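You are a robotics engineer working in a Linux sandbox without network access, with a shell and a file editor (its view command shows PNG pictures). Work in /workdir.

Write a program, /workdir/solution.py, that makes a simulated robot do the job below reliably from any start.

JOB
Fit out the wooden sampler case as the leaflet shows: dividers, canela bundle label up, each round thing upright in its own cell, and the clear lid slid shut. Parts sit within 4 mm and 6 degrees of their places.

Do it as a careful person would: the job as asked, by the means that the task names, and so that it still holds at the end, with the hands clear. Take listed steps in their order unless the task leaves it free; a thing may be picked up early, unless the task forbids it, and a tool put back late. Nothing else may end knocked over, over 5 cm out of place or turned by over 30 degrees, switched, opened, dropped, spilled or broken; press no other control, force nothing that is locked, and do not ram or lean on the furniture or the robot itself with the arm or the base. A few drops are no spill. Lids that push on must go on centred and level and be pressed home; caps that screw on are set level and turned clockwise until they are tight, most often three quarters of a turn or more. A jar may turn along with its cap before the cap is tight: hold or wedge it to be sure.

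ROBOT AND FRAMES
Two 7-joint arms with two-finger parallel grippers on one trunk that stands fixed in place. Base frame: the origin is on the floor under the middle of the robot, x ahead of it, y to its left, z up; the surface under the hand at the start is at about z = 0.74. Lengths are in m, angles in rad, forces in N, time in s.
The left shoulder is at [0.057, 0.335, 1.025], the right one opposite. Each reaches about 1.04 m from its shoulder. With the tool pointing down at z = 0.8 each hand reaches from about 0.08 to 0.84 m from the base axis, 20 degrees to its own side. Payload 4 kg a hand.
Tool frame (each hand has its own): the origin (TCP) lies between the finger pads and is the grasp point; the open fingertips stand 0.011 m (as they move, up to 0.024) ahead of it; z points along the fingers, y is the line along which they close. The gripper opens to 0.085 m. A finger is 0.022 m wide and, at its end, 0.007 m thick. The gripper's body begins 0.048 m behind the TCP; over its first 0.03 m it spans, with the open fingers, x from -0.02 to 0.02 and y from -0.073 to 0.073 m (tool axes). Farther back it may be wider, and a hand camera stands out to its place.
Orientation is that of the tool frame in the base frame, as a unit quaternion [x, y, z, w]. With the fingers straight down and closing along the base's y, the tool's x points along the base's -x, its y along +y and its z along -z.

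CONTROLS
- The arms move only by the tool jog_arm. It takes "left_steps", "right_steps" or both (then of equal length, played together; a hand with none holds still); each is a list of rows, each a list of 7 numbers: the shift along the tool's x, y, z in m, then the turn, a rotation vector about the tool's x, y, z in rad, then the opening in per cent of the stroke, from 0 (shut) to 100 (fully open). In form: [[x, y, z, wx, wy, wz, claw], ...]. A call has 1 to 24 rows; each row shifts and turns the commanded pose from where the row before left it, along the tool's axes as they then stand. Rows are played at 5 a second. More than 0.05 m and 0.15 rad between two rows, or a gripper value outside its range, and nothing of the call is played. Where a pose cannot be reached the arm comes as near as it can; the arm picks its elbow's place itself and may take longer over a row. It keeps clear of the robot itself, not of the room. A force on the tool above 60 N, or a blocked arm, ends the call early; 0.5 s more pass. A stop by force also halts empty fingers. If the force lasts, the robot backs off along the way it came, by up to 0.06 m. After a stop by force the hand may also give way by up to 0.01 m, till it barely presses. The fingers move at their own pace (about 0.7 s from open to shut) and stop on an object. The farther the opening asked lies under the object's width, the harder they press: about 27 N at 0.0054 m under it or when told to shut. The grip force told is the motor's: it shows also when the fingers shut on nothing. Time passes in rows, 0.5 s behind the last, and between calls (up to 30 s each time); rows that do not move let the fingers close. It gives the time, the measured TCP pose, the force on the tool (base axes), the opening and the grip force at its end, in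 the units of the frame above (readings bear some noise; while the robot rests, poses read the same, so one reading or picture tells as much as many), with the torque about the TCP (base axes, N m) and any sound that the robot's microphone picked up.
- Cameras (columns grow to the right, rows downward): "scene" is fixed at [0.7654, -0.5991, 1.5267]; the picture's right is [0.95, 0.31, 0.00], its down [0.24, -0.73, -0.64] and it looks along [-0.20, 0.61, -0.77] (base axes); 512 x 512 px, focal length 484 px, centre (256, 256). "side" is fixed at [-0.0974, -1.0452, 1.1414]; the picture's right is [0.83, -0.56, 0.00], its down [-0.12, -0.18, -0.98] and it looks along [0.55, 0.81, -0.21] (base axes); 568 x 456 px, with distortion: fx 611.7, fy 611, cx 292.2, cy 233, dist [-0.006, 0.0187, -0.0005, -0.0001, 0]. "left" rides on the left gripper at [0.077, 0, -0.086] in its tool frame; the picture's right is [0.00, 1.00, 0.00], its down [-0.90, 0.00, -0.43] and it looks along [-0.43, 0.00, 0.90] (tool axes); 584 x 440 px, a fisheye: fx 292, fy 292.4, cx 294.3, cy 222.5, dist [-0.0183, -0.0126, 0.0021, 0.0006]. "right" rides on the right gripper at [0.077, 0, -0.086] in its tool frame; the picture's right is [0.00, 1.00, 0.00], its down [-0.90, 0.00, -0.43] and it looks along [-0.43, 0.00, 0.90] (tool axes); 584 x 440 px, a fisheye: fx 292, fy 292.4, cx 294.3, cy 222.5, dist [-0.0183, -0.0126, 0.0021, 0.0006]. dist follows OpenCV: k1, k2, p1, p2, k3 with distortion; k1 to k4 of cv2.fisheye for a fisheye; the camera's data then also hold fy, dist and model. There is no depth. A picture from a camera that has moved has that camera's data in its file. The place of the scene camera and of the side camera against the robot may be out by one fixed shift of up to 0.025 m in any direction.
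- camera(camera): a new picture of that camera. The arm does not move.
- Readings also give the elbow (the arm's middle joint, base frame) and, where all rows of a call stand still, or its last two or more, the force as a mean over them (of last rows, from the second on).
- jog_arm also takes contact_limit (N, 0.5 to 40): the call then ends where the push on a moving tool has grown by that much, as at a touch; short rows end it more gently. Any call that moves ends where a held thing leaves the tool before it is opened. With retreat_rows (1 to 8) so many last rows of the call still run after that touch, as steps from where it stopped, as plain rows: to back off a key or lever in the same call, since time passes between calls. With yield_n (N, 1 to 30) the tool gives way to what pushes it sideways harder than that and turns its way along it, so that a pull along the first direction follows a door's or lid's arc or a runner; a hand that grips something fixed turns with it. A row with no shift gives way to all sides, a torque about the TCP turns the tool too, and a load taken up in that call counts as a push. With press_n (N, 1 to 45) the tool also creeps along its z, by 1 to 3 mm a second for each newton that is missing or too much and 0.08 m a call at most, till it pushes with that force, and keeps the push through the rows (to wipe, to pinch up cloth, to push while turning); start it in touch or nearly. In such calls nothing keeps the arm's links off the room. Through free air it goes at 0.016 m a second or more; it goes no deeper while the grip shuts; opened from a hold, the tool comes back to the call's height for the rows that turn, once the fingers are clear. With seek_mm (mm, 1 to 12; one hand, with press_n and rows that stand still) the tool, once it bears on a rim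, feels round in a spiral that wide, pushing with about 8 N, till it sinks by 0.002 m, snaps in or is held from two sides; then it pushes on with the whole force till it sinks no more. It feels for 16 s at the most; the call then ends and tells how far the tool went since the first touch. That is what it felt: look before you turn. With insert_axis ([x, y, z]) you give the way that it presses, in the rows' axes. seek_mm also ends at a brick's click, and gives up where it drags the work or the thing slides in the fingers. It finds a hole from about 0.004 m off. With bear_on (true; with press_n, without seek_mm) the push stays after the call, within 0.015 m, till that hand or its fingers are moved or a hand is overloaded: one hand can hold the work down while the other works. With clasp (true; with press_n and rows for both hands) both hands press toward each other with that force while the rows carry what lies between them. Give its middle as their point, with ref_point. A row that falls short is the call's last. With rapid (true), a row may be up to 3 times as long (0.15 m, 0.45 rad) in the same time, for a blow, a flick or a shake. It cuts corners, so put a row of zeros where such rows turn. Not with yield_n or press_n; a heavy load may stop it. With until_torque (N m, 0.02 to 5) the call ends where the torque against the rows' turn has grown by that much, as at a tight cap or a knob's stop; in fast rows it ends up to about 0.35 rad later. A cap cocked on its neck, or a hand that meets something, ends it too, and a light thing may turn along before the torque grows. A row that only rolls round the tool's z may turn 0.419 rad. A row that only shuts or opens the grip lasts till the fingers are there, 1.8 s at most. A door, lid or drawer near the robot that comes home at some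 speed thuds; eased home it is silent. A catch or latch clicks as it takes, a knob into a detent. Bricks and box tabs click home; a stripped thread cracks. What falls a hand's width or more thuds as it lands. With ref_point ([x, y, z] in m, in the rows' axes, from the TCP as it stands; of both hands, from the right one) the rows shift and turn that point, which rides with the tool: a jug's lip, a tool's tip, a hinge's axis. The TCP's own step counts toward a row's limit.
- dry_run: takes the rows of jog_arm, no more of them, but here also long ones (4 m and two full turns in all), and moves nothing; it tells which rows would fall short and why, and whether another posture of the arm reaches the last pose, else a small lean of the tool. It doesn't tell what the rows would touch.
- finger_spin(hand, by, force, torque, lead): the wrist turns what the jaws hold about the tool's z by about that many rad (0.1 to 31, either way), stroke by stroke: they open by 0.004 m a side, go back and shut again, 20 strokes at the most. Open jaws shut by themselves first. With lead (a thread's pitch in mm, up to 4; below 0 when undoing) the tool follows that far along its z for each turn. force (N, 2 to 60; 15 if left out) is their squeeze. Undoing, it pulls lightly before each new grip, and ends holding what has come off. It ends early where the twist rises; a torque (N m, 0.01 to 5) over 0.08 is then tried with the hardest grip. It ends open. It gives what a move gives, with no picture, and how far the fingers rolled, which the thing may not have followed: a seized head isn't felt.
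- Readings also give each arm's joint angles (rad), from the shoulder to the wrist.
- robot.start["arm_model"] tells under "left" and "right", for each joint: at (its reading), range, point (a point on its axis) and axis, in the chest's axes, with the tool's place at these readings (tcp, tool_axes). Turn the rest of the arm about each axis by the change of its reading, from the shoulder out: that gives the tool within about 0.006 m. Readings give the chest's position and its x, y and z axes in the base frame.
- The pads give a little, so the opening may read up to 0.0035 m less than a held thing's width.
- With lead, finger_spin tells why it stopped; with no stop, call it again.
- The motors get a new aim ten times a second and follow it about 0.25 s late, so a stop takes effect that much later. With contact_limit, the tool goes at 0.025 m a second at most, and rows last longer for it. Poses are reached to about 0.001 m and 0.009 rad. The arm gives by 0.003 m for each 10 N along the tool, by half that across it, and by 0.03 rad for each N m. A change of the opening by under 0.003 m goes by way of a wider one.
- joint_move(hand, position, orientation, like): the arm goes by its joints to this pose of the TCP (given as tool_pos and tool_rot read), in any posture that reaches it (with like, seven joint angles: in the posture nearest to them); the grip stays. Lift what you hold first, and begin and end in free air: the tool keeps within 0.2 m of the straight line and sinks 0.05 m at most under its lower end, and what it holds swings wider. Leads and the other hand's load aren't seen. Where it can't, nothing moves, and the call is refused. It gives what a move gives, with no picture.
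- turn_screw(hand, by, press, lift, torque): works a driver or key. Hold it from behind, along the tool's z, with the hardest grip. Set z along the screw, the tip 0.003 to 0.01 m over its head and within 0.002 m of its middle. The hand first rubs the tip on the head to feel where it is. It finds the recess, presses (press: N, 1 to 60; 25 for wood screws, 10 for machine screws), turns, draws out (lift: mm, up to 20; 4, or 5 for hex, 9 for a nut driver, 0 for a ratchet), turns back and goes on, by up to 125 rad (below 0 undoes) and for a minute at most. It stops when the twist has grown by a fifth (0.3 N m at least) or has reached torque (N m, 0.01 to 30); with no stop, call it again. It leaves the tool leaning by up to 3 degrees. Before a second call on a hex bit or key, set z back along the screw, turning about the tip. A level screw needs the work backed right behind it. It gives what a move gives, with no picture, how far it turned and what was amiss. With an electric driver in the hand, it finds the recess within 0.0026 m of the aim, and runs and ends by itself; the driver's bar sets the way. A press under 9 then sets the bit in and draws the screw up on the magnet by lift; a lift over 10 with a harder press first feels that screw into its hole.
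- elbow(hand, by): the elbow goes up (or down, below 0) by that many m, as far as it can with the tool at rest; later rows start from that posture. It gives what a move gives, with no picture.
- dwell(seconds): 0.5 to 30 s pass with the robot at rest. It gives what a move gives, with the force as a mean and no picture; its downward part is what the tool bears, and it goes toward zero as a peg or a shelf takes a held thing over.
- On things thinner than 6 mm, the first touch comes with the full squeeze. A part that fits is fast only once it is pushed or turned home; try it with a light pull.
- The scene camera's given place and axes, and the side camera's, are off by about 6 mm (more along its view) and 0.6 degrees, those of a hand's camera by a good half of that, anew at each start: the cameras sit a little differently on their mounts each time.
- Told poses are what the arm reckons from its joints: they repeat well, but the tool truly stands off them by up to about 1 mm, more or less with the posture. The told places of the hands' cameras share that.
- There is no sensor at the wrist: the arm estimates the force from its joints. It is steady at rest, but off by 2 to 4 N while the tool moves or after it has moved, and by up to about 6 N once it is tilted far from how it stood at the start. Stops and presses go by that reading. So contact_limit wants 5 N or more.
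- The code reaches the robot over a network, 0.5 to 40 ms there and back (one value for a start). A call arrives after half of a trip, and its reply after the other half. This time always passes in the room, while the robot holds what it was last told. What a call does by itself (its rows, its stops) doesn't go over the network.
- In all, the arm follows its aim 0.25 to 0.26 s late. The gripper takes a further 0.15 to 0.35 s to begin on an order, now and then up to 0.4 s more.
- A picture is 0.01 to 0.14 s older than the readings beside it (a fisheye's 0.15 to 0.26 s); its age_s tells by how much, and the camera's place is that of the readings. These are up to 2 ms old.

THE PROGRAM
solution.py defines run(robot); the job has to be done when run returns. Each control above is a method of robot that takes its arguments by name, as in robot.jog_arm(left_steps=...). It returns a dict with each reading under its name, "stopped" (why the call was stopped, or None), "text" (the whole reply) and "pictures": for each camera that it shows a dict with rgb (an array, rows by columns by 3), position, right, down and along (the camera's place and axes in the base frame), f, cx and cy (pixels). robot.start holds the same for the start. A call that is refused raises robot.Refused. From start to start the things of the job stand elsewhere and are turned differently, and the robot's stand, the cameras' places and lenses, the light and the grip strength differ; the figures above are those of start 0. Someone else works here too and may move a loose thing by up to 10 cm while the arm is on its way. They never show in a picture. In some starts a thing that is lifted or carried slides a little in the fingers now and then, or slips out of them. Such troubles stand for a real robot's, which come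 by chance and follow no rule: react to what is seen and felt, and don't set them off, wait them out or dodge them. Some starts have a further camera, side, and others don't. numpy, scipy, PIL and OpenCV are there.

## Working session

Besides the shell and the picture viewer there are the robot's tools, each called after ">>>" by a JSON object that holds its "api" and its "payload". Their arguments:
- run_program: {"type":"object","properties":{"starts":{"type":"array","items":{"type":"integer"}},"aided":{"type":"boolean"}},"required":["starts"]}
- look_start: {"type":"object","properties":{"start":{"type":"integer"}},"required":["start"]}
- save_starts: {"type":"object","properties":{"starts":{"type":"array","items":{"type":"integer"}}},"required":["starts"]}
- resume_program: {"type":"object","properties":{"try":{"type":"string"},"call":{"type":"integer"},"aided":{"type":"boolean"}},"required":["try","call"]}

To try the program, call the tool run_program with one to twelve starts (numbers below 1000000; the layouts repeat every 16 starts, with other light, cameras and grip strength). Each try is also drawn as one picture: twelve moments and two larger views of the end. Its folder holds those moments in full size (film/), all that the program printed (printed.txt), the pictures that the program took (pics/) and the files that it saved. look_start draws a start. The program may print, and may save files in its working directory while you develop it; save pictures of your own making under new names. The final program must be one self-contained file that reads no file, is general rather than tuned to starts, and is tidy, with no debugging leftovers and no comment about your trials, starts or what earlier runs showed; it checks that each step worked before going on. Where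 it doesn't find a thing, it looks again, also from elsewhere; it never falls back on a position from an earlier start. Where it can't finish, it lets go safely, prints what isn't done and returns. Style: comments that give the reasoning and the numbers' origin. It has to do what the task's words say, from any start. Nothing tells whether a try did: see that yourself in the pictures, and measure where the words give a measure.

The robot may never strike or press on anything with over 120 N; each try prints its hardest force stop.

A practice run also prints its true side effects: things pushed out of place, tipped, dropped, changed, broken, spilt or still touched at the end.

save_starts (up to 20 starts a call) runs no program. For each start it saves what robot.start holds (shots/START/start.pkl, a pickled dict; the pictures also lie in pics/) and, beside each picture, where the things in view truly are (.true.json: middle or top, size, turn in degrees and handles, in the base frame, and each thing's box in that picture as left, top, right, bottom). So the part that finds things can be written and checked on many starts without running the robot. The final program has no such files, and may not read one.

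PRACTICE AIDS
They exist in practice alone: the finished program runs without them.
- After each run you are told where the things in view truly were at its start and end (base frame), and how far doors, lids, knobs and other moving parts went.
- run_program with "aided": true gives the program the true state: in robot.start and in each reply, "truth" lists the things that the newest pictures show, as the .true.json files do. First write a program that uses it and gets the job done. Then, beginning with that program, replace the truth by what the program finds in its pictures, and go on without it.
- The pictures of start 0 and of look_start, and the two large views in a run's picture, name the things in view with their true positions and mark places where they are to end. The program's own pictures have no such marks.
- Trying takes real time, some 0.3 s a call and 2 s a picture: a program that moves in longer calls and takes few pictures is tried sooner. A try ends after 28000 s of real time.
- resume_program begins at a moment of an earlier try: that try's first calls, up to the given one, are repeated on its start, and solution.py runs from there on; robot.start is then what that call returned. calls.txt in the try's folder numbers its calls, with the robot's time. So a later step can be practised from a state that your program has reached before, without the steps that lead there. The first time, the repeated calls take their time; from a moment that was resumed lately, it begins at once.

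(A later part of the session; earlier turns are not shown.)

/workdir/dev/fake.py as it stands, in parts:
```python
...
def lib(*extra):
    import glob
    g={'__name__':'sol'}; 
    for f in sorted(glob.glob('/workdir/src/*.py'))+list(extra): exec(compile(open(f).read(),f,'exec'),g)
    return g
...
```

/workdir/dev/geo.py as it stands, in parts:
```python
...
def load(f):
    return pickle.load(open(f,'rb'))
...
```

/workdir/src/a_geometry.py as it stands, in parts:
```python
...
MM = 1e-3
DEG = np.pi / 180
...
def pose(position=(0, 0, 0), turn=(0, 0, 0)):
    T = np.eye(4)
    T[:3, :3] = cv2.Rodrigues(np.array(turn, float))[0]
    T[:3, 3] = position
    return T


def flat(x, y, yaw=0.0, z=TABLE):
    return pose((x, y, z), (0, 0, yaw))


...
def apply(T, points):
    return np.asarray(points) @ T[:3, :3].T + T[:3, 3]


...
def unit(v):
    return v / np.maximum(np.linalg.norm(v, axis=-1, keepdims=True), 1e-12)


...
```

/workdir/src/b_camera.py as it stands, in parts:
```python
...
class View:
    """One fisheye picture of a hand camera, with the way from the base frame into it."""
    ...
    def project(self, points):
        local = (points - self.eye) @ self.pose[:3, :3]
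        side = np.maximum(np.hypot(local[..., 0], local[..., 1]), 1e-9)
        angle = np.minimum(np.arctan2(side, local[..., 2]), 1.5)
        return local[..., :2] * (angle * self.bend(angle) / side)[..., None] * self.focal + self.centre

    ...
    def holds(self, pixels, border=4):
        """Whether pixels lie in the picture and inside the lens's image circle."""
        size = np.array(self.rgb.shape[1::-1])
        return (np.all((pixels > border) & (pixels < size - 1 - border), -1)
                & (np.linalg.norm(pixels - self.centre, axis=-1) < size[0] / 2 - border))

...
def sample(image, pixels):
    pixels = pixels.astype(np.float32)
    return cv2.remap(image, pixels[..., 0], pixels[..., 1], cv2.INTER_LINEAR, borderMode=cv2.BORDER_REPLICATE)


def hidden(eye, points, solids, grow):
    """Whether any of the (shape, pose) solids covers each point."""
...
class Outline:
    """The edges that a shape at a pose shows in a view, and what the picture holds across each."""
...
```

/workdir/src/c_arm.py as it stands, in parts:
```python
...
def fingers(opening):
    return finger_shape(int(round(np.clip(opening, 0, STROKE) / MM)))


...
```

>>> {"api": "run_program", "payload": {"starts": [40,41,42,43,44,45,46,47], "aided": true}}

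```text
start 40: the program ran to its end; ended at 21 s after 14 calls; force stops 0; side effects: none; picture: runs/008_start40/film.png
truly, at the start (base frame, m): wooden sampler case middle [0.661, 0.054, 0.768], turned -14.0 degrees; plain long divider middle [0.731, 0.345, 0.76], turned -84.0 degrees; slotted long divider middle [0.695, 0.341, 0.76], turned -84.0 degrees; short divider middle [0.659, 0.338, 0.76], turned -84.0 degrees; short divider middle [0.624, 0.334, 0.76], turned -84.0 degrees; copal resin tin middle [0.532, 0.299, 0.756], turned 63.0 degrees; mirra resin tin middle [0.493, 0.196, 0.756], turned 141.0 degrees; rosa resin tin middle [0.636, 0.5, 0.756], turned 150.0 degrees; champa cone tub middle [0.471, 0.076, 0.758], turned 88.0 degrees; clay cone burner middle [0.563, 0.23, 0.755], turned 118.0 degrees; pino cone tub middle [0.739, 0.198, 0.758], turned 0.0 degrees; canela bar bundle middle [0.796, -0.247, 0.757], turned -177.0 degrees; clear sliding lid middle [0.596, -0.23, 0.749], turned 131.0 degrees; divider holder middle [0.677, 0.34, 0.748], turned -84.0 degrees
truly, at the end (base frame, m): wooden sampler case middle [0.661, 0.054, 0.768], turned -14.0 degrees; plain long divider middle [0.731, 0.345, 0.76], turned -84.0 degrees; slotted long divider middle [0.695, 0.341, 0.76], turned -84.0 degrees; short divider middle [0.659, 0.338, 0.76], turned -84.0 degrees; short divider middle [0.624, 0.334, 0.76], turned -84.0 degrees; copal resin tin middle [0.532, 0.299, 0.756], turned 63.0 degrees; mirra resin tin middle [0.493, 0.196, 0.756], turned 141.0 degrees; rosa resin tin middle [0.636, 0.5, 0.756], turned 150.0 degrees; champa cone tub middle [0.471, 0.076, 0.758], turned 88.0 degrees; clay cone burner middle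 [0.563, 0.23, 0.755], turned 118.0 degrees; pino cone tub middle [0.739, 0.198, 0.758], turned 0.0 degrees; canela bar bundle middle [0.796, -0.247, 0.757], turned -177.0 degrees; clear sliding lid middle [0.596, -0.23, 0.749], turned 131.0 degrees; divider holder middle [0.677, 0.34, 0.748], turned -84.0 degrees; leaflet middle [0.934, 0.063, 0.873], turned -90.0 degrees
calls 15 t 20.8

start 41: the program ran to its end; ended at 19 s after 13 calls; force stops 0; side effects: none; picture: runs/008_start41/film.png
truly, at the start (base frame, m): wooden sampler case middle [0.593, 0.042, 0.768], turned -100.0 degrees; plain long divider middle [0.666, 0.302, 0.76], turned -102.0 degrees; slotted long divider middle [0.631, 0.309, 0.76], turned -102.0 degrees; short divider middle [0.596, 0.317, 0.76], turned -102.0 degrees; short divider middle [0.561, 0.324, 0.76], turned -102.0 degrees; copal resin tin middle [0.517, 0.484, 0.756], turned -166.0 degrees; mirra resin tin middle [0.479, 0.217, 0.756], turned -107.0 degrees; rosa resin tin middle [0.436, 0.126, 0.756], turned -94.0 degrees; champa cone tub middle [0.462, 0.358, 0.758], turned -9.0 degrees; clay cone burner middle [0.609, 0.443, 0.755], turned 77.0 degrees; pino cone tub middle [0.415, 0.013, 0.758], turned 172.0 degrees; canela bar bundle middle [0.677, -0.314, 0.757], turned 67.0 degrees; clear sliding lid middle [0.474, -0.217, 0.749], turned -99.0 degrees; divider holder middle [0.613, 0.313, 0.748], turned -102.0 degrees
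truly, at the end (base frame, m): wooden sampler case middle [0.593, 0.042, 0.768], turned -100.0 degrees; plain long divider middle [0.666, 0.302, 0.76], turned -102.0 degrees; slotted long divider middle [0.631, 0.309, 0.76], turned -102.0 degrees; short divider middle [0.596, 0.317, 0.76], turned -102.0 degrees; short divider middle [0.561, 0.324, 0.76], turned -102.0 degrees; copal resin tin middle [0.517, 0.484, 0.756], turned -166.0 degrees; mirra resin tin middle [0.479, 0.217, 0.756], turned -107.0 degrees; rosa resin tin middle [0.436, 0.126, 0.756], turned -94.0 degrees; champa cone tub middle [0.462, 0.358, 0.758], turned -9.0 degrees; clay cone burner middle [0.609, 0.443, 0.755], turned 77.0 degrees; pino cone tub middle [0.415, 0.013, 0.758], turned 172.0 degrees; canela bar bundle middle [0.677, -0.314, 0.757], turned 67.0 degrees; clear sliding lid middle [0.474, -0.217, 0.749], turned -99.0 degrees; leaflet middle [0.816, 0.04, 0.873], turned -89.0 degrees; divider holder middle [0.613, 0.313, 0.748], turned -102.0 degrees
calls 14 t 19.4

start 42: the program ran to its end; ended at 26 s after 15 calls; force stops 0; side effects: none; picture: runs/008_start42/film.png
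truly, at the start (base frame, m): wooden sampler case middle [0.635, 0.075, 0.768], turned -178.0 degrees; plain long divider middle [0.732, 0.348, 0.76], turned -91.0 degrees; slotted long divider middle [0.696, 0.349, 0.76], turned -91.0 degrees; short divider middle [0.66, 0.349, 0.76], turned -91.0 degrees; short divider middle [0.624, 0.35, 0.76], turned -91.0 degrees; copal resin tin middle [0.474, 0.229, 0.756], turned -40.0 degrees; mirra resin tin middle [0.593, 0.22, 0.756], turned 106.0 degrees; rosa resin tin middle [0.442, 0.402, 0.756], turned -142.0 degrees; champa cone tub middle [0.722, 0.515, 0.758], turned 128.0 degrees; clay cone burner middle [0.474, 0.564, 0.755], turned 56.0 degrees; pino cone tub middle [0.552, 0.466, 0.758], turned -88.0 degrees; canela bar bundle middle [0.694, -0.153, 0.757], turned -17.0 degrees; clear sliding lid middle [0.504, -0.156, 0.749], turned -92.0 degrees; divider holder middle [0.678, 0.349, 0.748], turned -91.0 degrees
truly, at the end (base frame, m): wooden sampler case middle [0.635, 0.075, 0.768], turned -178.0 degrees; plain long divider middle [0.732, 0.348, 0.76], turned -91.0 degrees; slotted long divider middle [0.696, 0.349, 0.76], turned -91.0 degrees; short divider middle [0.66, 0.349, 0.76], turned -91.0 degrees; short divider middle [0.624, 0.35, 0.76], turned -91.0 degrees; copal resin tin middle [0.474, 0.229, 0.756], turned -40.0 degrees; mirra resin tin middle [0.593, 0.22, 0.756], turned 106.0 degrees; rosa resin tin middle [0.442, 0.402, 0.756], turned -142.0 degrees; champa cone tub middle [0.722, 0.515, 0.758], turned 128.0 degrees; clay cone burner middle [0.474, 0.564, 0.755], turned 56.0 degrees; pino cone tub middle [0.552, 0.466, 0.758], turned -88.0 degrees; canela bar bundle middle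 [0.694, -0.153, 0.757], turned -17.0 degrees; clear sliding lid middle [0.504, -0.156, 0.749], turned -92.0 degrees; divider holder middle [0.678, 0.349, 0.748], turned -91.0 degrees; leaflet middle [0.884, 0.113, 0.873], turned -90.0 degrees
calls 16 t 26.4

start 43: the program ran to its end; ended at 19 s after 13 calls; force stops 0; side effects: none; picture: runs/008_start43/film.png
truly, at the start (base frame, m): wooden sampler case middle [0.661, 0.042, 0.768], turned -180.0 degrees; plain long divider middle [0.721, 0.266, 0.76], turned -104.0 degrees; slotted long divider middle [0.686, 0.275, 0.76], turned -104.0 degrees; short divider middle [0.651, 0.284, 0.76], turned -104.0 degrees; short divider middle [0.616, 0.293, 0.76], turned -104.0 degrees; copal resin tin middle [0.451, 0.424, 0.756], turned 127.0 degrees; mirra resin tin middle [0.424, 0.262, 0.756], turned -127.0 degrees; rosa resin tin middle [0.568, 0.469, 0.756], turned 96.0 degrees; champa cone tub middle [0.467, -0.003, 0.758], turned 85.0 degrees; clay cone burner middle [0.423, 0.34, 0.755], turned 8.0 degrees; pino cone tub middle [0.536, 0.198, 0.758], turned -76.0 degrees; canela bar bundle middle [0.7, -0.32, 0.757], turned 157.0 degrees; clear sliding lid middle [0.492, -0.227, 0.749], turned 88.0 degrees; divider holder middle [0.669, 0.279, 0.748], turned -104.0 degrees
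truly, at the end (base frame, m): wooden sampler case middle [0.661, 0.042, 0.768], turned -180.0 degrees; plain long divider middle [0.721, 0.266, 0.76], turned -104.0 degrees; slotted long divider middle [0.686, 0.275, 0.76], turned -104.0 degrees; short divider middle [0.651, 0.284, 0.76], turned -104.0 degrees; short divider middle [0.616, 0.293, 0.76], turned -104.0 degrees; copal resin tin middle [0.451, 0.424, 0.756], turned 127.0 degrees; mirra resin tin middle [0.424, 0.262, 0.756], turned -127.0 degrees; rosa resin tin middle [0.568, 0.469, 0.756], turned 96.0 degrees; champa cone tub middle [0.467, -0.003, 0.758], turned 85.0 degrees; clay cone burner middle [0.423, 0.34, 0.755], turned 8.0 degrees; pino cone tub middle [0.536, 0.198, 0.758], turned -76.0 degrees; canela bar bundle middle [0.7, -0.32, 0.757], turned 157.0 degrees; clear sliding lid middle [0.492, -0.227, 0.749], turned 88.0 degrees; leaflet middle [0.884, 0.013, 0.873], turned -90.0 degrees; divider holder middle [0.669, 0.279, 0.748], turned -104.0 degrees
calls 14 t 19.1

start 44: the program ran to its end; ended at 26 s after 15 calls; force stops 0; side effects: none; picture: runs/008_start44/film.png
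truly, at the start (base frame, m): wooden sampler case middle [0.613, -0.013, 0.768], turned 93.0 degrees; plain long divider middle [0.643, 0.303, 0.76], turned -89.0 degrees; slotted long divider middle [0.607, 0.303, 0.76], turned -89.0 degrees; short divider middle [0.571, 0.302, 0.76], turned -89.0 degrees; short divider middle [0.535, 0.302, 0.76], turned -89.0 degrees; copal resin tin middle [0.435, 0.315, 0.756], turned -47.0 degrees; mirra resin tin middle [0.523, 0.405, 0.756], turned 116.0 degrees; rosa resin tin middle [0.423, -0.007, 0.756], turned -33.0 degrees; champa cone tub middle [0.606, 0.158, 0.758], turned -71.0 degrees; clay cone burner middle [0.499, 0.188, 0.755], turned 15.0 degrees; pino cone tub middle [0.357, 0.107, 0.758], turned -45.0 degrees; canela bar bundle middle [0.654, -0.304, 0.757], turned -17.0 degrees; clear sliding lid middle [0.481, -0.32, 0.749], turned -70.0 degrees; divider holder middle [0.589, 0.303, 0.748], turned -89.0 degrees
truly, at the end (base frame, m): wooden sampler case middle [0.613, -0.013, 0.768], turned 93.0 degrees; plain long divider middle [0.643, 0.303, 0.76], turned -89.0 degrees; slotted long divider middle [0.607, 0.303, 0.76], turned -89.0 degrees; short divider middle [0.571, 0.302, 0.76], turned -89.0 degrees; short divider middle [0.535, 0.302, 0.76], turned -89.0 degrees; copal resin tin middle [0.435, 0.315, 0.756], turned -47.0 degrees; mirra resin tin middle [0.523, 0.405, 0.756], turned 116.0 degrees; rosa resin tin middle [0.423, -0.007, 0.756], turned -33.0 degrees; champa cone tub middle [0.606, 0.158, 0.758], turned -71.0 degrees; clay cone burner middle [0.499, 0.188, 0.755], turned 15.0 degrees; pino cone tub middle [0.357, 0.107, 0.758], turned -45.0 degrees; canela bar bundle middle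 [0.654, -0.304, 0.757], turned -17.0 degrees; clear sliding lid middle [0.481, -0.32, 0.749], turned -70.0 degrees; leaflet middle [0.834, 0.013, 0.873], turned -90.0 degrees; divider holder middle [0.589, 0.303, 0.748], turned -89.0 degrees
calls 16 t 25.6

start 45: the program ran to its end; ended at 26 s after 15 calls; force stops 0; side effects: none; picture: runs/008_start45/film.png
truly, at the start (base frame, m): wooden sampler case middle [0.651, 0.054, 0.768], turned -89.0 degrees; plain long divider middle [0.803, 0.288, 0.76], turned -112.0 degrees; slotted long divider middle [0.77, 0.301, 0.76], turned -112.0 degrees; short divider middle [0.736, 0.315, 0.76], turned -112.0 degrees; short divider middle [0.703, 0.328, 0.76], turned -112.0 degrees; copal resin tin middle [0.499, 0.48, 0.756], turned 139.0 degrees; mirra resin tin middle [0.575, 0.234, 0.756], turned 140.0 degrees; rosa resin tin middle [0.434, -0.007, 0.756], turned 87.0 degrees; champa cone tub middle [0.431, 0.114, 0.758], turned -20.0 degrees; clay cone burner middle [0.569, 0.365, 0.755], turned -5.0 degrees; pino cone tub middle [0.468, 0.052, 0.758], turned 83.0 degrees; canela bar bundle middle [0.675, -0.317, 0.757], turned 10.0 degrees; clear sliding lid middle [0.48, -0.174, 0.749], turned -7.0 degrees; divider holder middle [0.753, 0.308, 0.748], turned -112.0 degrees
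truly, at the end (base frame, m): wooden sampler case middle [0.651, 0.054, 0.768], turned -89.0 degrees; plain long divider middle [0.803, 0.288, 0.76], turned -112.0 degrees; slotted long divider middle [0.77, 0.301, 0.76], turned -112.0 degrees; short divider middle [0.736, 0.315, 0.76], turned -112.0 degrees; short divider middle [0.703, 0.328, 0.76], turned -112.0 degrees; copal resin tin middle [0.499, 0.48, 0.756], turned 139.0 degrees; mirra resin tin middle [0.575, 0.234, 0.756], turned 140.0 degrees; rosa resin tin middle [0.434, -0.007, 0.756], turned 87.0 degrees; champa cone tub middle [0.431, 0.114, 0.758], turned -20.0 degrees; clay cone burner middle [0.569, 0.365, 0.755], turned -5.0 degrees; pino cone tub middle [0.468, 0.052, 0.758], turned 83.0 degrees; canela bar bundle middle [0.675, -0.317, 0.757], turned 10.0 degrees; clear sliding lid middle [0.48, -0.174, 0.749], turned -7.0 degrees; leaflet middle [0.85, -0.034, 0.873], turned -91.0 degrees
calls 16 t 25.9

start 46: the program ran to its end; ended at 26 s after 15 calls; force stops 0; side effects: none; picture: runs/008_start46/film.png
truly, at the start (base frame, m): wooden sampler case middle [0.564, 0.063, 0.768], turned -179.0 degrees; plain long divider middle [0.631, 0.255, 0.76], turned -111.0 degrees; slotted long divider middle [0.597, 0.268, 0.76], turned -111.0 degrees; short divider middle [0.564, 0.281, 0.76], turned -111.0 degrees; short divider middle [0.53, 0.293, 0.76], turned -111.0 degrees; copal resin tin middle [0.454, 0.208, 0.756], turned -129.0 degrees; mirra resin tin middle [0.415, 0.078, 0.756], turned 79.0 degrees; rosa resin tin middle [0.426, 0.296, 0.756], turned -50.0 degrees; champa cone tub middle [0.336, 0.357, 0.758], turned -167.0 degrees; clay cone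 burner middle [0.355, 0.12, 0.755], turned -179.0 degrees; pino cone tub middle [0.494, -0.079, 0.758], turned -130.0 degrees; canela bar bundle middle [0.585, -0.232, 0.757], turned 173.0 degrees; clear sliding lid middle [0.405, -0.236, 0.749], turned 179.0 degrees; divider holder middle [0.58, 0.274, 0.748], turned -111.0 degrees; leaflet middle [0.784, 0.013, 0.873], turned -90.0 degrees
truly, at the end (base frame, m): wooden sampler case middle [0.564, 0.063, 0.768], turned -179.0 degrees; plain long divider middle [0.631, 0.255, 0.76], turned -111.0 degrees; slotted long divider middle [0.597, 0.268, 0.76], turned -111.0 degrees; short divider middle [0.564, 0.281, 0.76], turned -111.0 degrees; short divider middle [0.53, 0.293, 0.76], turned -111.0 degrees; copal resin tin middle [0.454, 0.208, 0.756], turned -129.0 degrees; mirra resin tin middle [0.415, 0.078, 0.756], turned 79.0 degrees; rosa resin tin middle [0.426, 0.296, 0.756], turned -50.0 degrees; champa cone tub middle [0.336, 0.357, 0.758], turned -167.0 degrees; clay cone burner middle [0.355, 0.12, 0.755], turned -179.0 degrees; pino cone tub middle [0.494, -0.079, 0.758], turned -130.0 degrees; canela bar bundle middle [0.585, -0.232, 0.757], turned 173.0 degrees; clear sliding lid middle [0.405, -0.236, 0.749], turned 179.0 degrees; leaflet middle [0.784, 0.013, 0.873], turned -90.0 degrees; divider holder middle [0.58, 0.274, 0.748], turned -111.0 degrees
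calls 16 t 25.6

start 47: the program ran to its end; ended at 26 s after 15 calls; force stops 0; side effects: none; picture: runs/008_start47/film.png
truly, at the start (base frame, m): wooden sampler case middle [0.658, 0.079, 0.768], turned 74.0 degrees; plain long divider middle [0.711, 0.305, 0.76], turned -105.0 degrees; slotted long divider middle [0.677, 0.315, 0.76], turned -105.0 degrees; short divider middle [0.642, 0.324, 0.76], turned -105.0 degrees; short divider middle [0.607, 0.334, 0.76], turned -105.0 degrees; copal resin tin middle [0.448, -0.039, 0.756], turned -128.0 degrees; mirra resin tin middle [0.535, 0.411, 0.756], turned -56.0 degrees; rosa resin tin middle [0.501, 0.332, 0.756], turned -174.0 degrees; champa cone tub middle [0.514, 0.234, 0.758], turned -2.0 degrees; clay cone burner middle [0.46, 0.483, 0.755], turned -99.0 degrees; pino cone tub middle [0.508, 0.072, 0.758], turned 100.0 degrees; canela bar bundle middle [0.708, -0.155, 0.757], turned 178.0 degrees; clear sliding lid middle [0.524, -0.27, 0.749], turned -37.0 degrees; divider holder middle [0.659, 0.32, 0.748], turned -105.0 degrees
truly, at the end (base frame, m): wooden sampler case middle [0.658, 0.079, 0.768], turned 74.0 degrees; plain long divider middle [0.711, 0.305, 0.76], turned -105.0 degrees; slotted long divider middle [0.677, 0.315, 0.76], turned -105.0 degrees; short divider middle [0.642, 0.324, 0.76], turned -105.0 degrees; short divider middle [0.607, 0.334, 0.76], turned -105.0 degrees; copal resin tin middle [0.448, -0.039, 0.756], turned -128.0 degrees; mirra resin tin middle [0.535, 0.411, 0.756], turned -56.0 degrees; rosa resin tin middle [0.501, 0.332, 0.756], turned -174.0 degrees; champa cone tub middle [0.514, 0.234, 0.758], turned -2.0 degrees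; clay cone burner middle [0.46, 0.483, 0.755], turned -99.0 degrees; pino cone tub middle [0.508, 0.072, 0.758], turned 100.0 degrees; canela bar bundle middle [0.708, -0.155, 0.757], turned 178.0 degrees; clear sliding lid middle [0.524, -0.27, 0.749], turned -37.0 degrees; leaflet middle [0.884, 0.063, 0.873], turned -90.0 degrees; divider holder middle [0.659, 0.32, 0.748], turned -105.0 degrees
calls 16 t 26.0
```

```bash
cd /workdir; cat > dev/logs.py <<'EOF'
import sys,glob,pickle
sys.path.insert(0,'/workdir/dev')
import numpy as np, cv2
from fake import lib
from scipy.spatial.transform import Rotation as Rot
np.set_printoptions(precision=3,suppress=True,linewidth=170)
G=lib(); globals().update({k:v for k,v in G.items() if not k.startswith('__')})
def log(d):
    L=pickle.load(open((d if '/' in d else glob.glob(f'/workdir/runs/{d}*')[0])+'/log.pkl','rb'))
    for _,_,out in L:
        for p in out.get('pictures',{}).values():
            if p['rgb'].ndim<3: p['rgb']=cv2.imdecode(p['rgb'],1)
    return L
def views(L,start=True):
    """[(call number, side, View)] with .truth and .opening"""
    out=[]; st=None
    for i,(n,kw,r) in enumerate(L):
        if 'left_tool_pos' in r: st=r
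        for h,p in r.get('pictures',{}).items():
            if h in('left','right') and (start or i):
                v=View(p,pose(st[h+'_tool_pos'],Rot.from_quat(st[h+'_tool_rot']).as_rotvec())); v.opening=st[h+'_opening']; v.hand=(fingers(v.opening+MM),v.tool); v.truth=r.get('truth'); v.side=h; v.n=i
                out.append(v)
    return out
def truths(L):
    T={}
    for n,kw,r in L:
        k=0
        for t in r.get('truth') or []:
            T.setdefault(t['name'],[]).append(t)
    return T
def bgr(v,g=0.7): return np.clip(255*(v.rgb[...,::-1]/255)**g,0,255).astype(np.uint8)
def dots(im,v,shape,T,scale=1,col=(255,0,255),covers=()):
    o=Outline(v,shape,T,covers)
    for p in o.pixels: cv2.circle(im,tuple(np.int32(((p+.5)*scale-.5)*16)),10,col,-1,cv2.LINE_AA,4)
def tile(ims,cols,f='/tmp/m.png',scale=1):
    h=max(i.shape[0] for i in ims); w=max(i.shape[1] for i in ims)
    ims=[cv2.copyMakeBorder(i,0,h-i.shape[0],0,w-i.shape[1],0) for i in ims]; ims+=[ims[0]*0]*(-len(ims)%cols)
    im=np.vstack([np.hstack(ims[k:k+cols]) for k in range(0,len(ims),cols)])
    cv2.imwrite(f,cv2.resize(im,None,fx=scale,fy=scale,interpolation=cv2.INTER_AREA) if scale!=1 else im)
EOF
cat > /tmp/a.py <<'EOF'
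from logs import *
xs=np.arange(1.15,0.2,-0.003); ys=np.arange(0.75,-0.65,-0.003)
P=np.stack(np.broadcast_arrays(xs[:,None],ys[None],0.74),-1)
ims=[]
for d in sorted(glob.glob('/workdir/runs/00[78]_*')):
    V=views(log(d)); acc=np.zeros(P.shape); best=np.zeros(P.shape[:2])
    for v in V:
        px=v.project(P); ok=v.holds(px)&~hidden(v.eye,P.reshape(-1,3),[v.hand],3*MM).reshape(P.shape[:2])
        w=ok*(unit(v.eye-P)[...,2])**4; c=sample(v.rgb,px)*v.gain
        acc[w>best]=c[w>best]; best=np.maximum(best,w)
    im=np.clip(acc[...,::-1],0,255).astype(np.uint8); cv2.putText(im,d[-2:],(5,20),0,.6,(0,0,255),2); ims.append(im)
tile(ims,4)
EOF
export PYTHONPATH=/workdir/dev; python3 /tmp/a.py
```

```text
Traceback (most recent call last):
  File "/tmp/a.py", line 1, in <module>
    from logs import *
  File "/workdir/dev/logs.py", line 3, in <module>
    import numpy as np, cv2
ModuleNotFoundError: No module named 'cv2'
```

View /tmp/m.png

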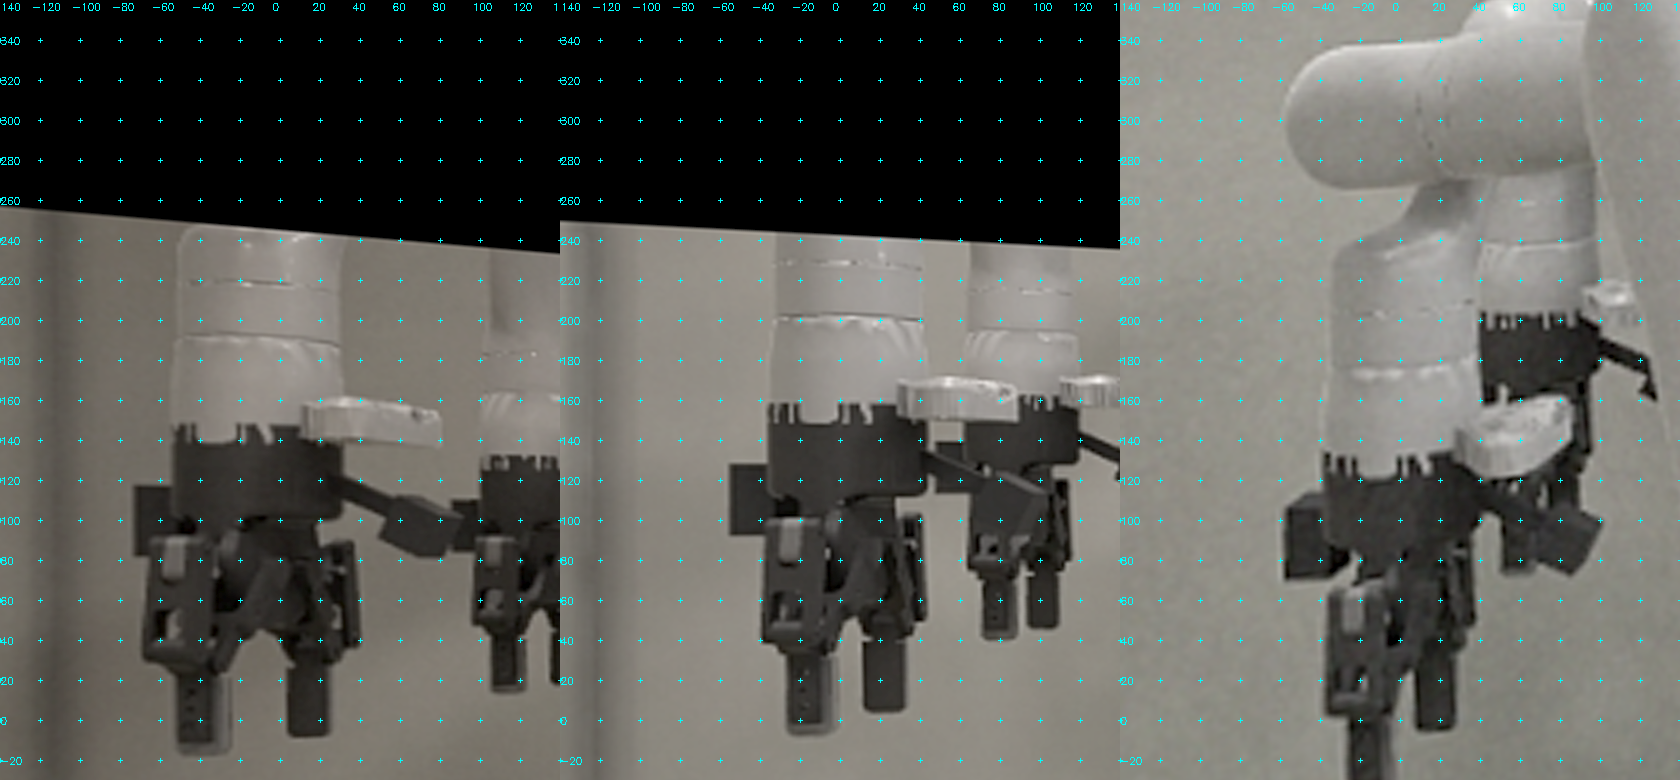

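```bash
cd /workdir; cp /tmp/a.py dev/a.py; python3 dev/a.py
```

```text
(no output)
```

View /tmp/m.png

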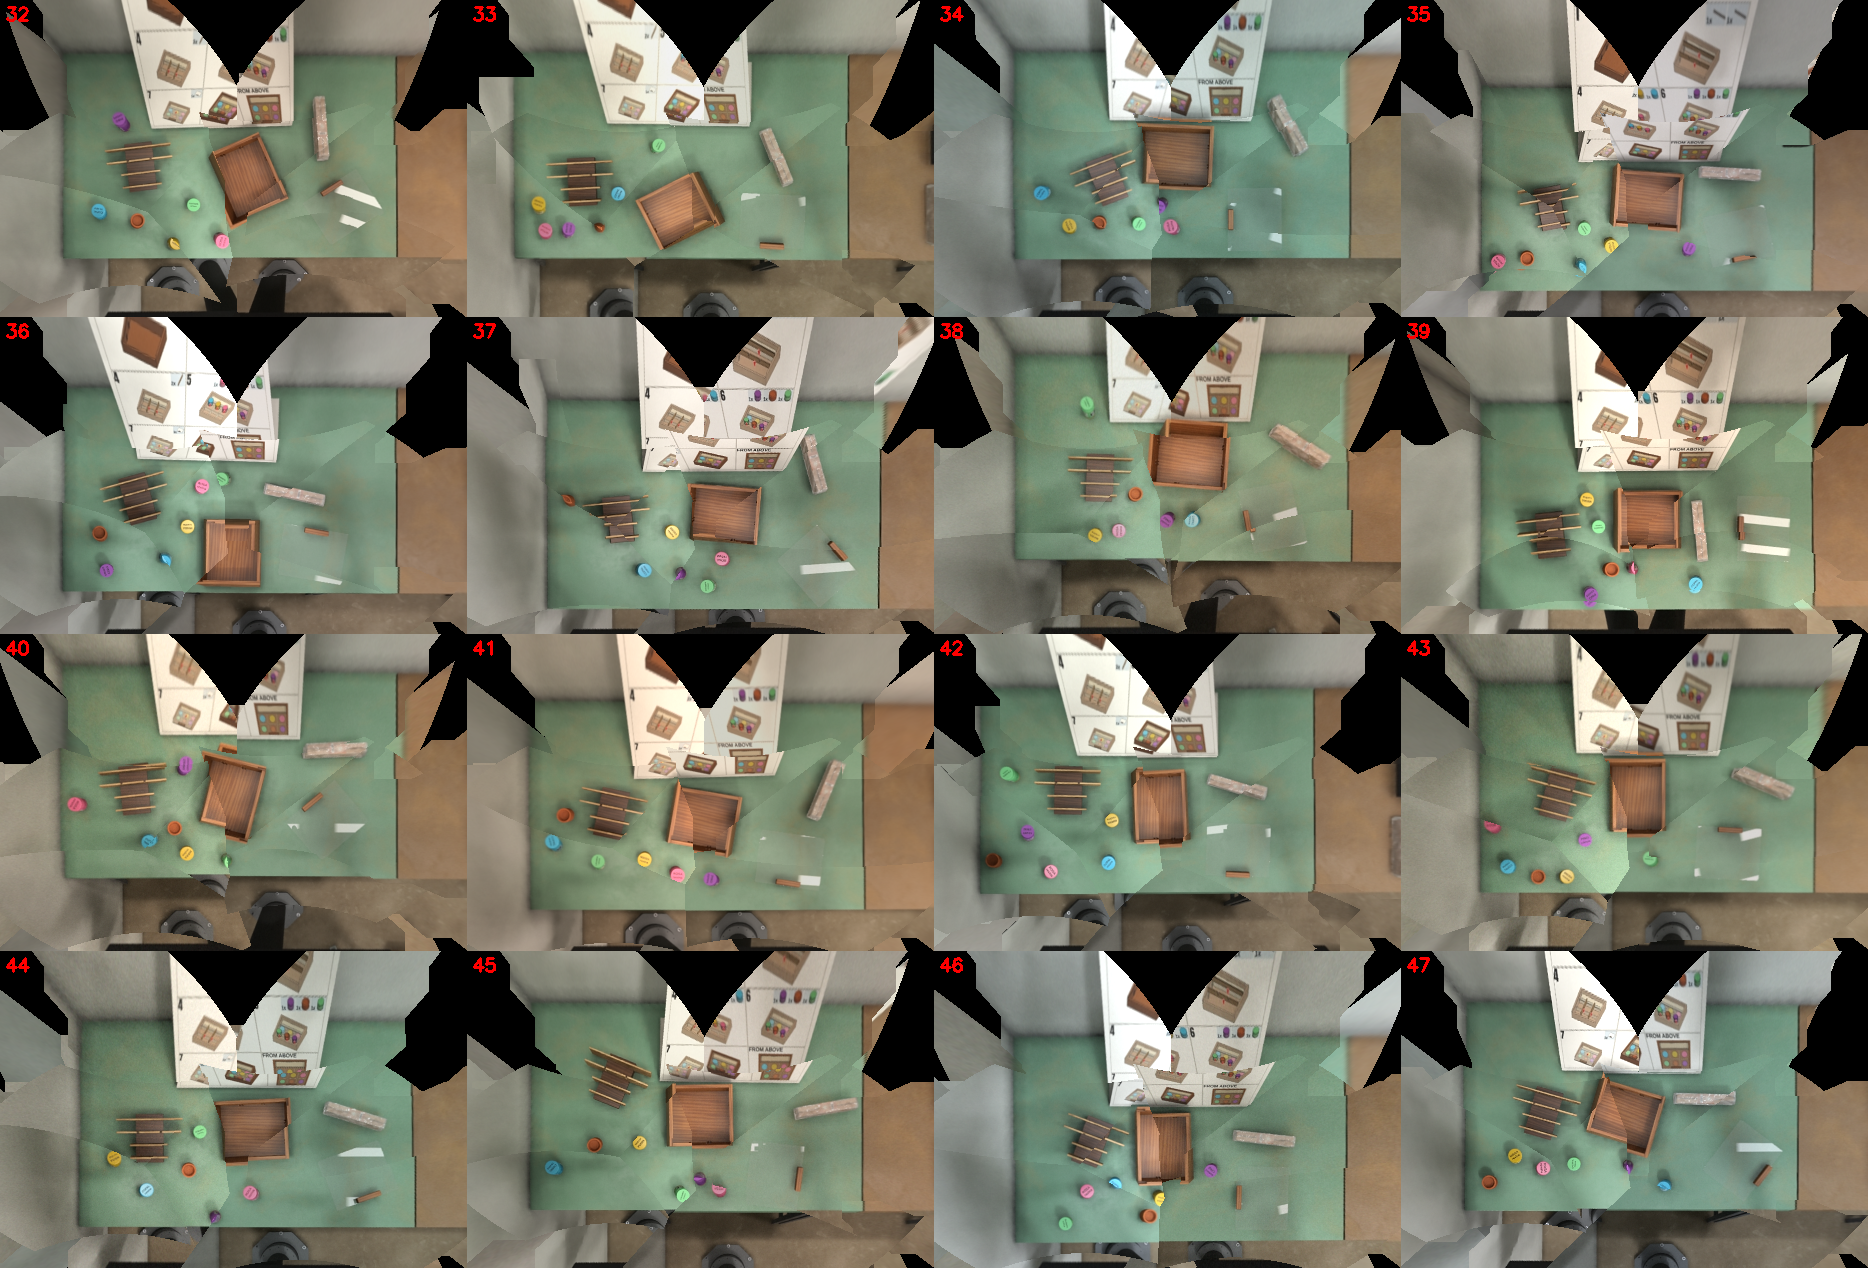

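```bash
cd /workdir; cat > dev/a.py <<'EOF'
from logs import *
import collections
S=collections.defaultdict(list); crops=collections.defaultdict(list)
for d in sorted(glob.glob('/workdir/runs/00[78]_*')):
    L=log(d); T=truths(L)
    for v in views(L):
        for name,ts in T.items():
            t=ts[0]; F=flat(*t['centre'][:2],t['yaw']*DEG); h=t['foot_top_z'][1]-0.74
            a=np.linspace(0,6.28,30)
            if 'tin' in name or 'tub' in name: P=np.c_[np.cos(a)*.012,np.sin(a)*.012,a*0+h]
            elif 'burner' in name: P=np.c_[np.cos(a)*.012,np.sin(a)*.012,a*0+h]
            elif 'case' in name: P=np.c_[np.cos(a)*.07,np.sin(a)*.06,a*0+h]
            elif 'bundle' in name: P=np.c_[np.cos(a)*.005,np.sin(a)*.07,a*0+h]
            elif 'holder' in name: P=np.c_[np.cos(a)*.03,np.sign(np.sin(a))*.036,a*0+h]
            elif 'lid' in name: P=np.c_[np.cos(a)*.025,a*0-.071,a*0+h]
            elif 'leaflet' in name: P=np.c_[np.cos(a)*.2,a*0-.09,a*0+.008]
            else: continue
            P=apply(F,P); px=v.project(P)
            if not v.holds(px,15).all() or hidden(v.eye,P,[v.hand],5*MM).any() or unit(v.eye-P[0])[2]<0.65: continue
            S[name].append(np.median(sample(v.tint,px[None])[0],0))
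            c=np.int32(px.mean(0)); 
            if h>0.029 and h<0.04 and 'bundle' not in name: crops[name].append(cv2.getRectSubPix(np.uint8(v.rgb[...,::-1]),(50,50),tuple(map(float,c))))
for k,a in S.items():
    a=np.array(a); print(k[:14].ljust(14),len(a),*[np.percentile(a[:,i],[0,10,50,90,100]).round(2) for i in range(3)])
ims=[]
for k in sorted(crops): ims+=(crops[k]*2)[:54:3]
tile(ims,18,scale=2)
EOF
python3 dev/a.py
```

```text
rosa resin tin 54 [0.48 0.62 0.78 0.89 0.93] [0.3  0.34 0.4  0.45 0.45] [-0.54 -0.4  -0.18  0.02  0.12]
champa cone tu 61 [-0.25 -0.24 -0.22 -0.2  -0.18] [-0.2  -0.18 -0.17 -0.15 -0.13] [0.14 0.22 0.34 0.48 0.54]
canela bar bun 27 [0.27 0.27 0.29 0.3  0.3 ] [0.07 0.08 0.09 0.1  0.11] [0.03 0.06 0.11 0.17 0.19]
clear sliding  46 [0.34 0.46 0.5  0.55 0.59] [-0.23 -0.17 -0.11 -0.07 -0.04] [-0.41 -0.39 -0.23 -0.12 -0.09]
copal resin ti 61 [-0.6  -0.56 -0.53 -0.29 -0.01] [0.2  0.26 0.34 0.35 0.35] [-0.16  0.04  0.15  0.35  0.5 ]
mirra resin ti 63 [0.22 0.32 0.37 0.4  0.41] [-1.18 -1.1  -0.88 -0.39 -0.25] [-0.09  0.02  0.17  0.35  0.44]
clay cone burn 57 [0.53 0.76 0.8  0.83 0.86] [-0.36 -0.3  -0.28 -0.26 -0.15] [-1.33 -0.73 -0.51 -0.38 -0.31]
pino cone tub  53 [0.61 0.65 0.68 0.72 0.74] [0.67 0.71 0.75 0.79 0.8 ] [-0.62 -0.53 -0.38 -0.23 -0.13]
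divider holder 66 [0.34 0.4  0.48 0.53 0.54] [-0.14 -0.1  -0.01  0.06  0.09] [-1.07 -0.95 -0.74 -0.5  -0.16]
wooden sampler 32 [0.52 0.53 0.58 0.61 0.68] [-0.28 -0.17 -0.12 -0.07 -0.06] [-0.77 -0.68 -0.54 -0.49 -0.37]
leaflet        9 [0.21 0.21 0.22 0.22 0.23] [0.1  0.11 0.12 0.13 0.13] [-0.09 -0.03  0.21  0.36  0.46]
```

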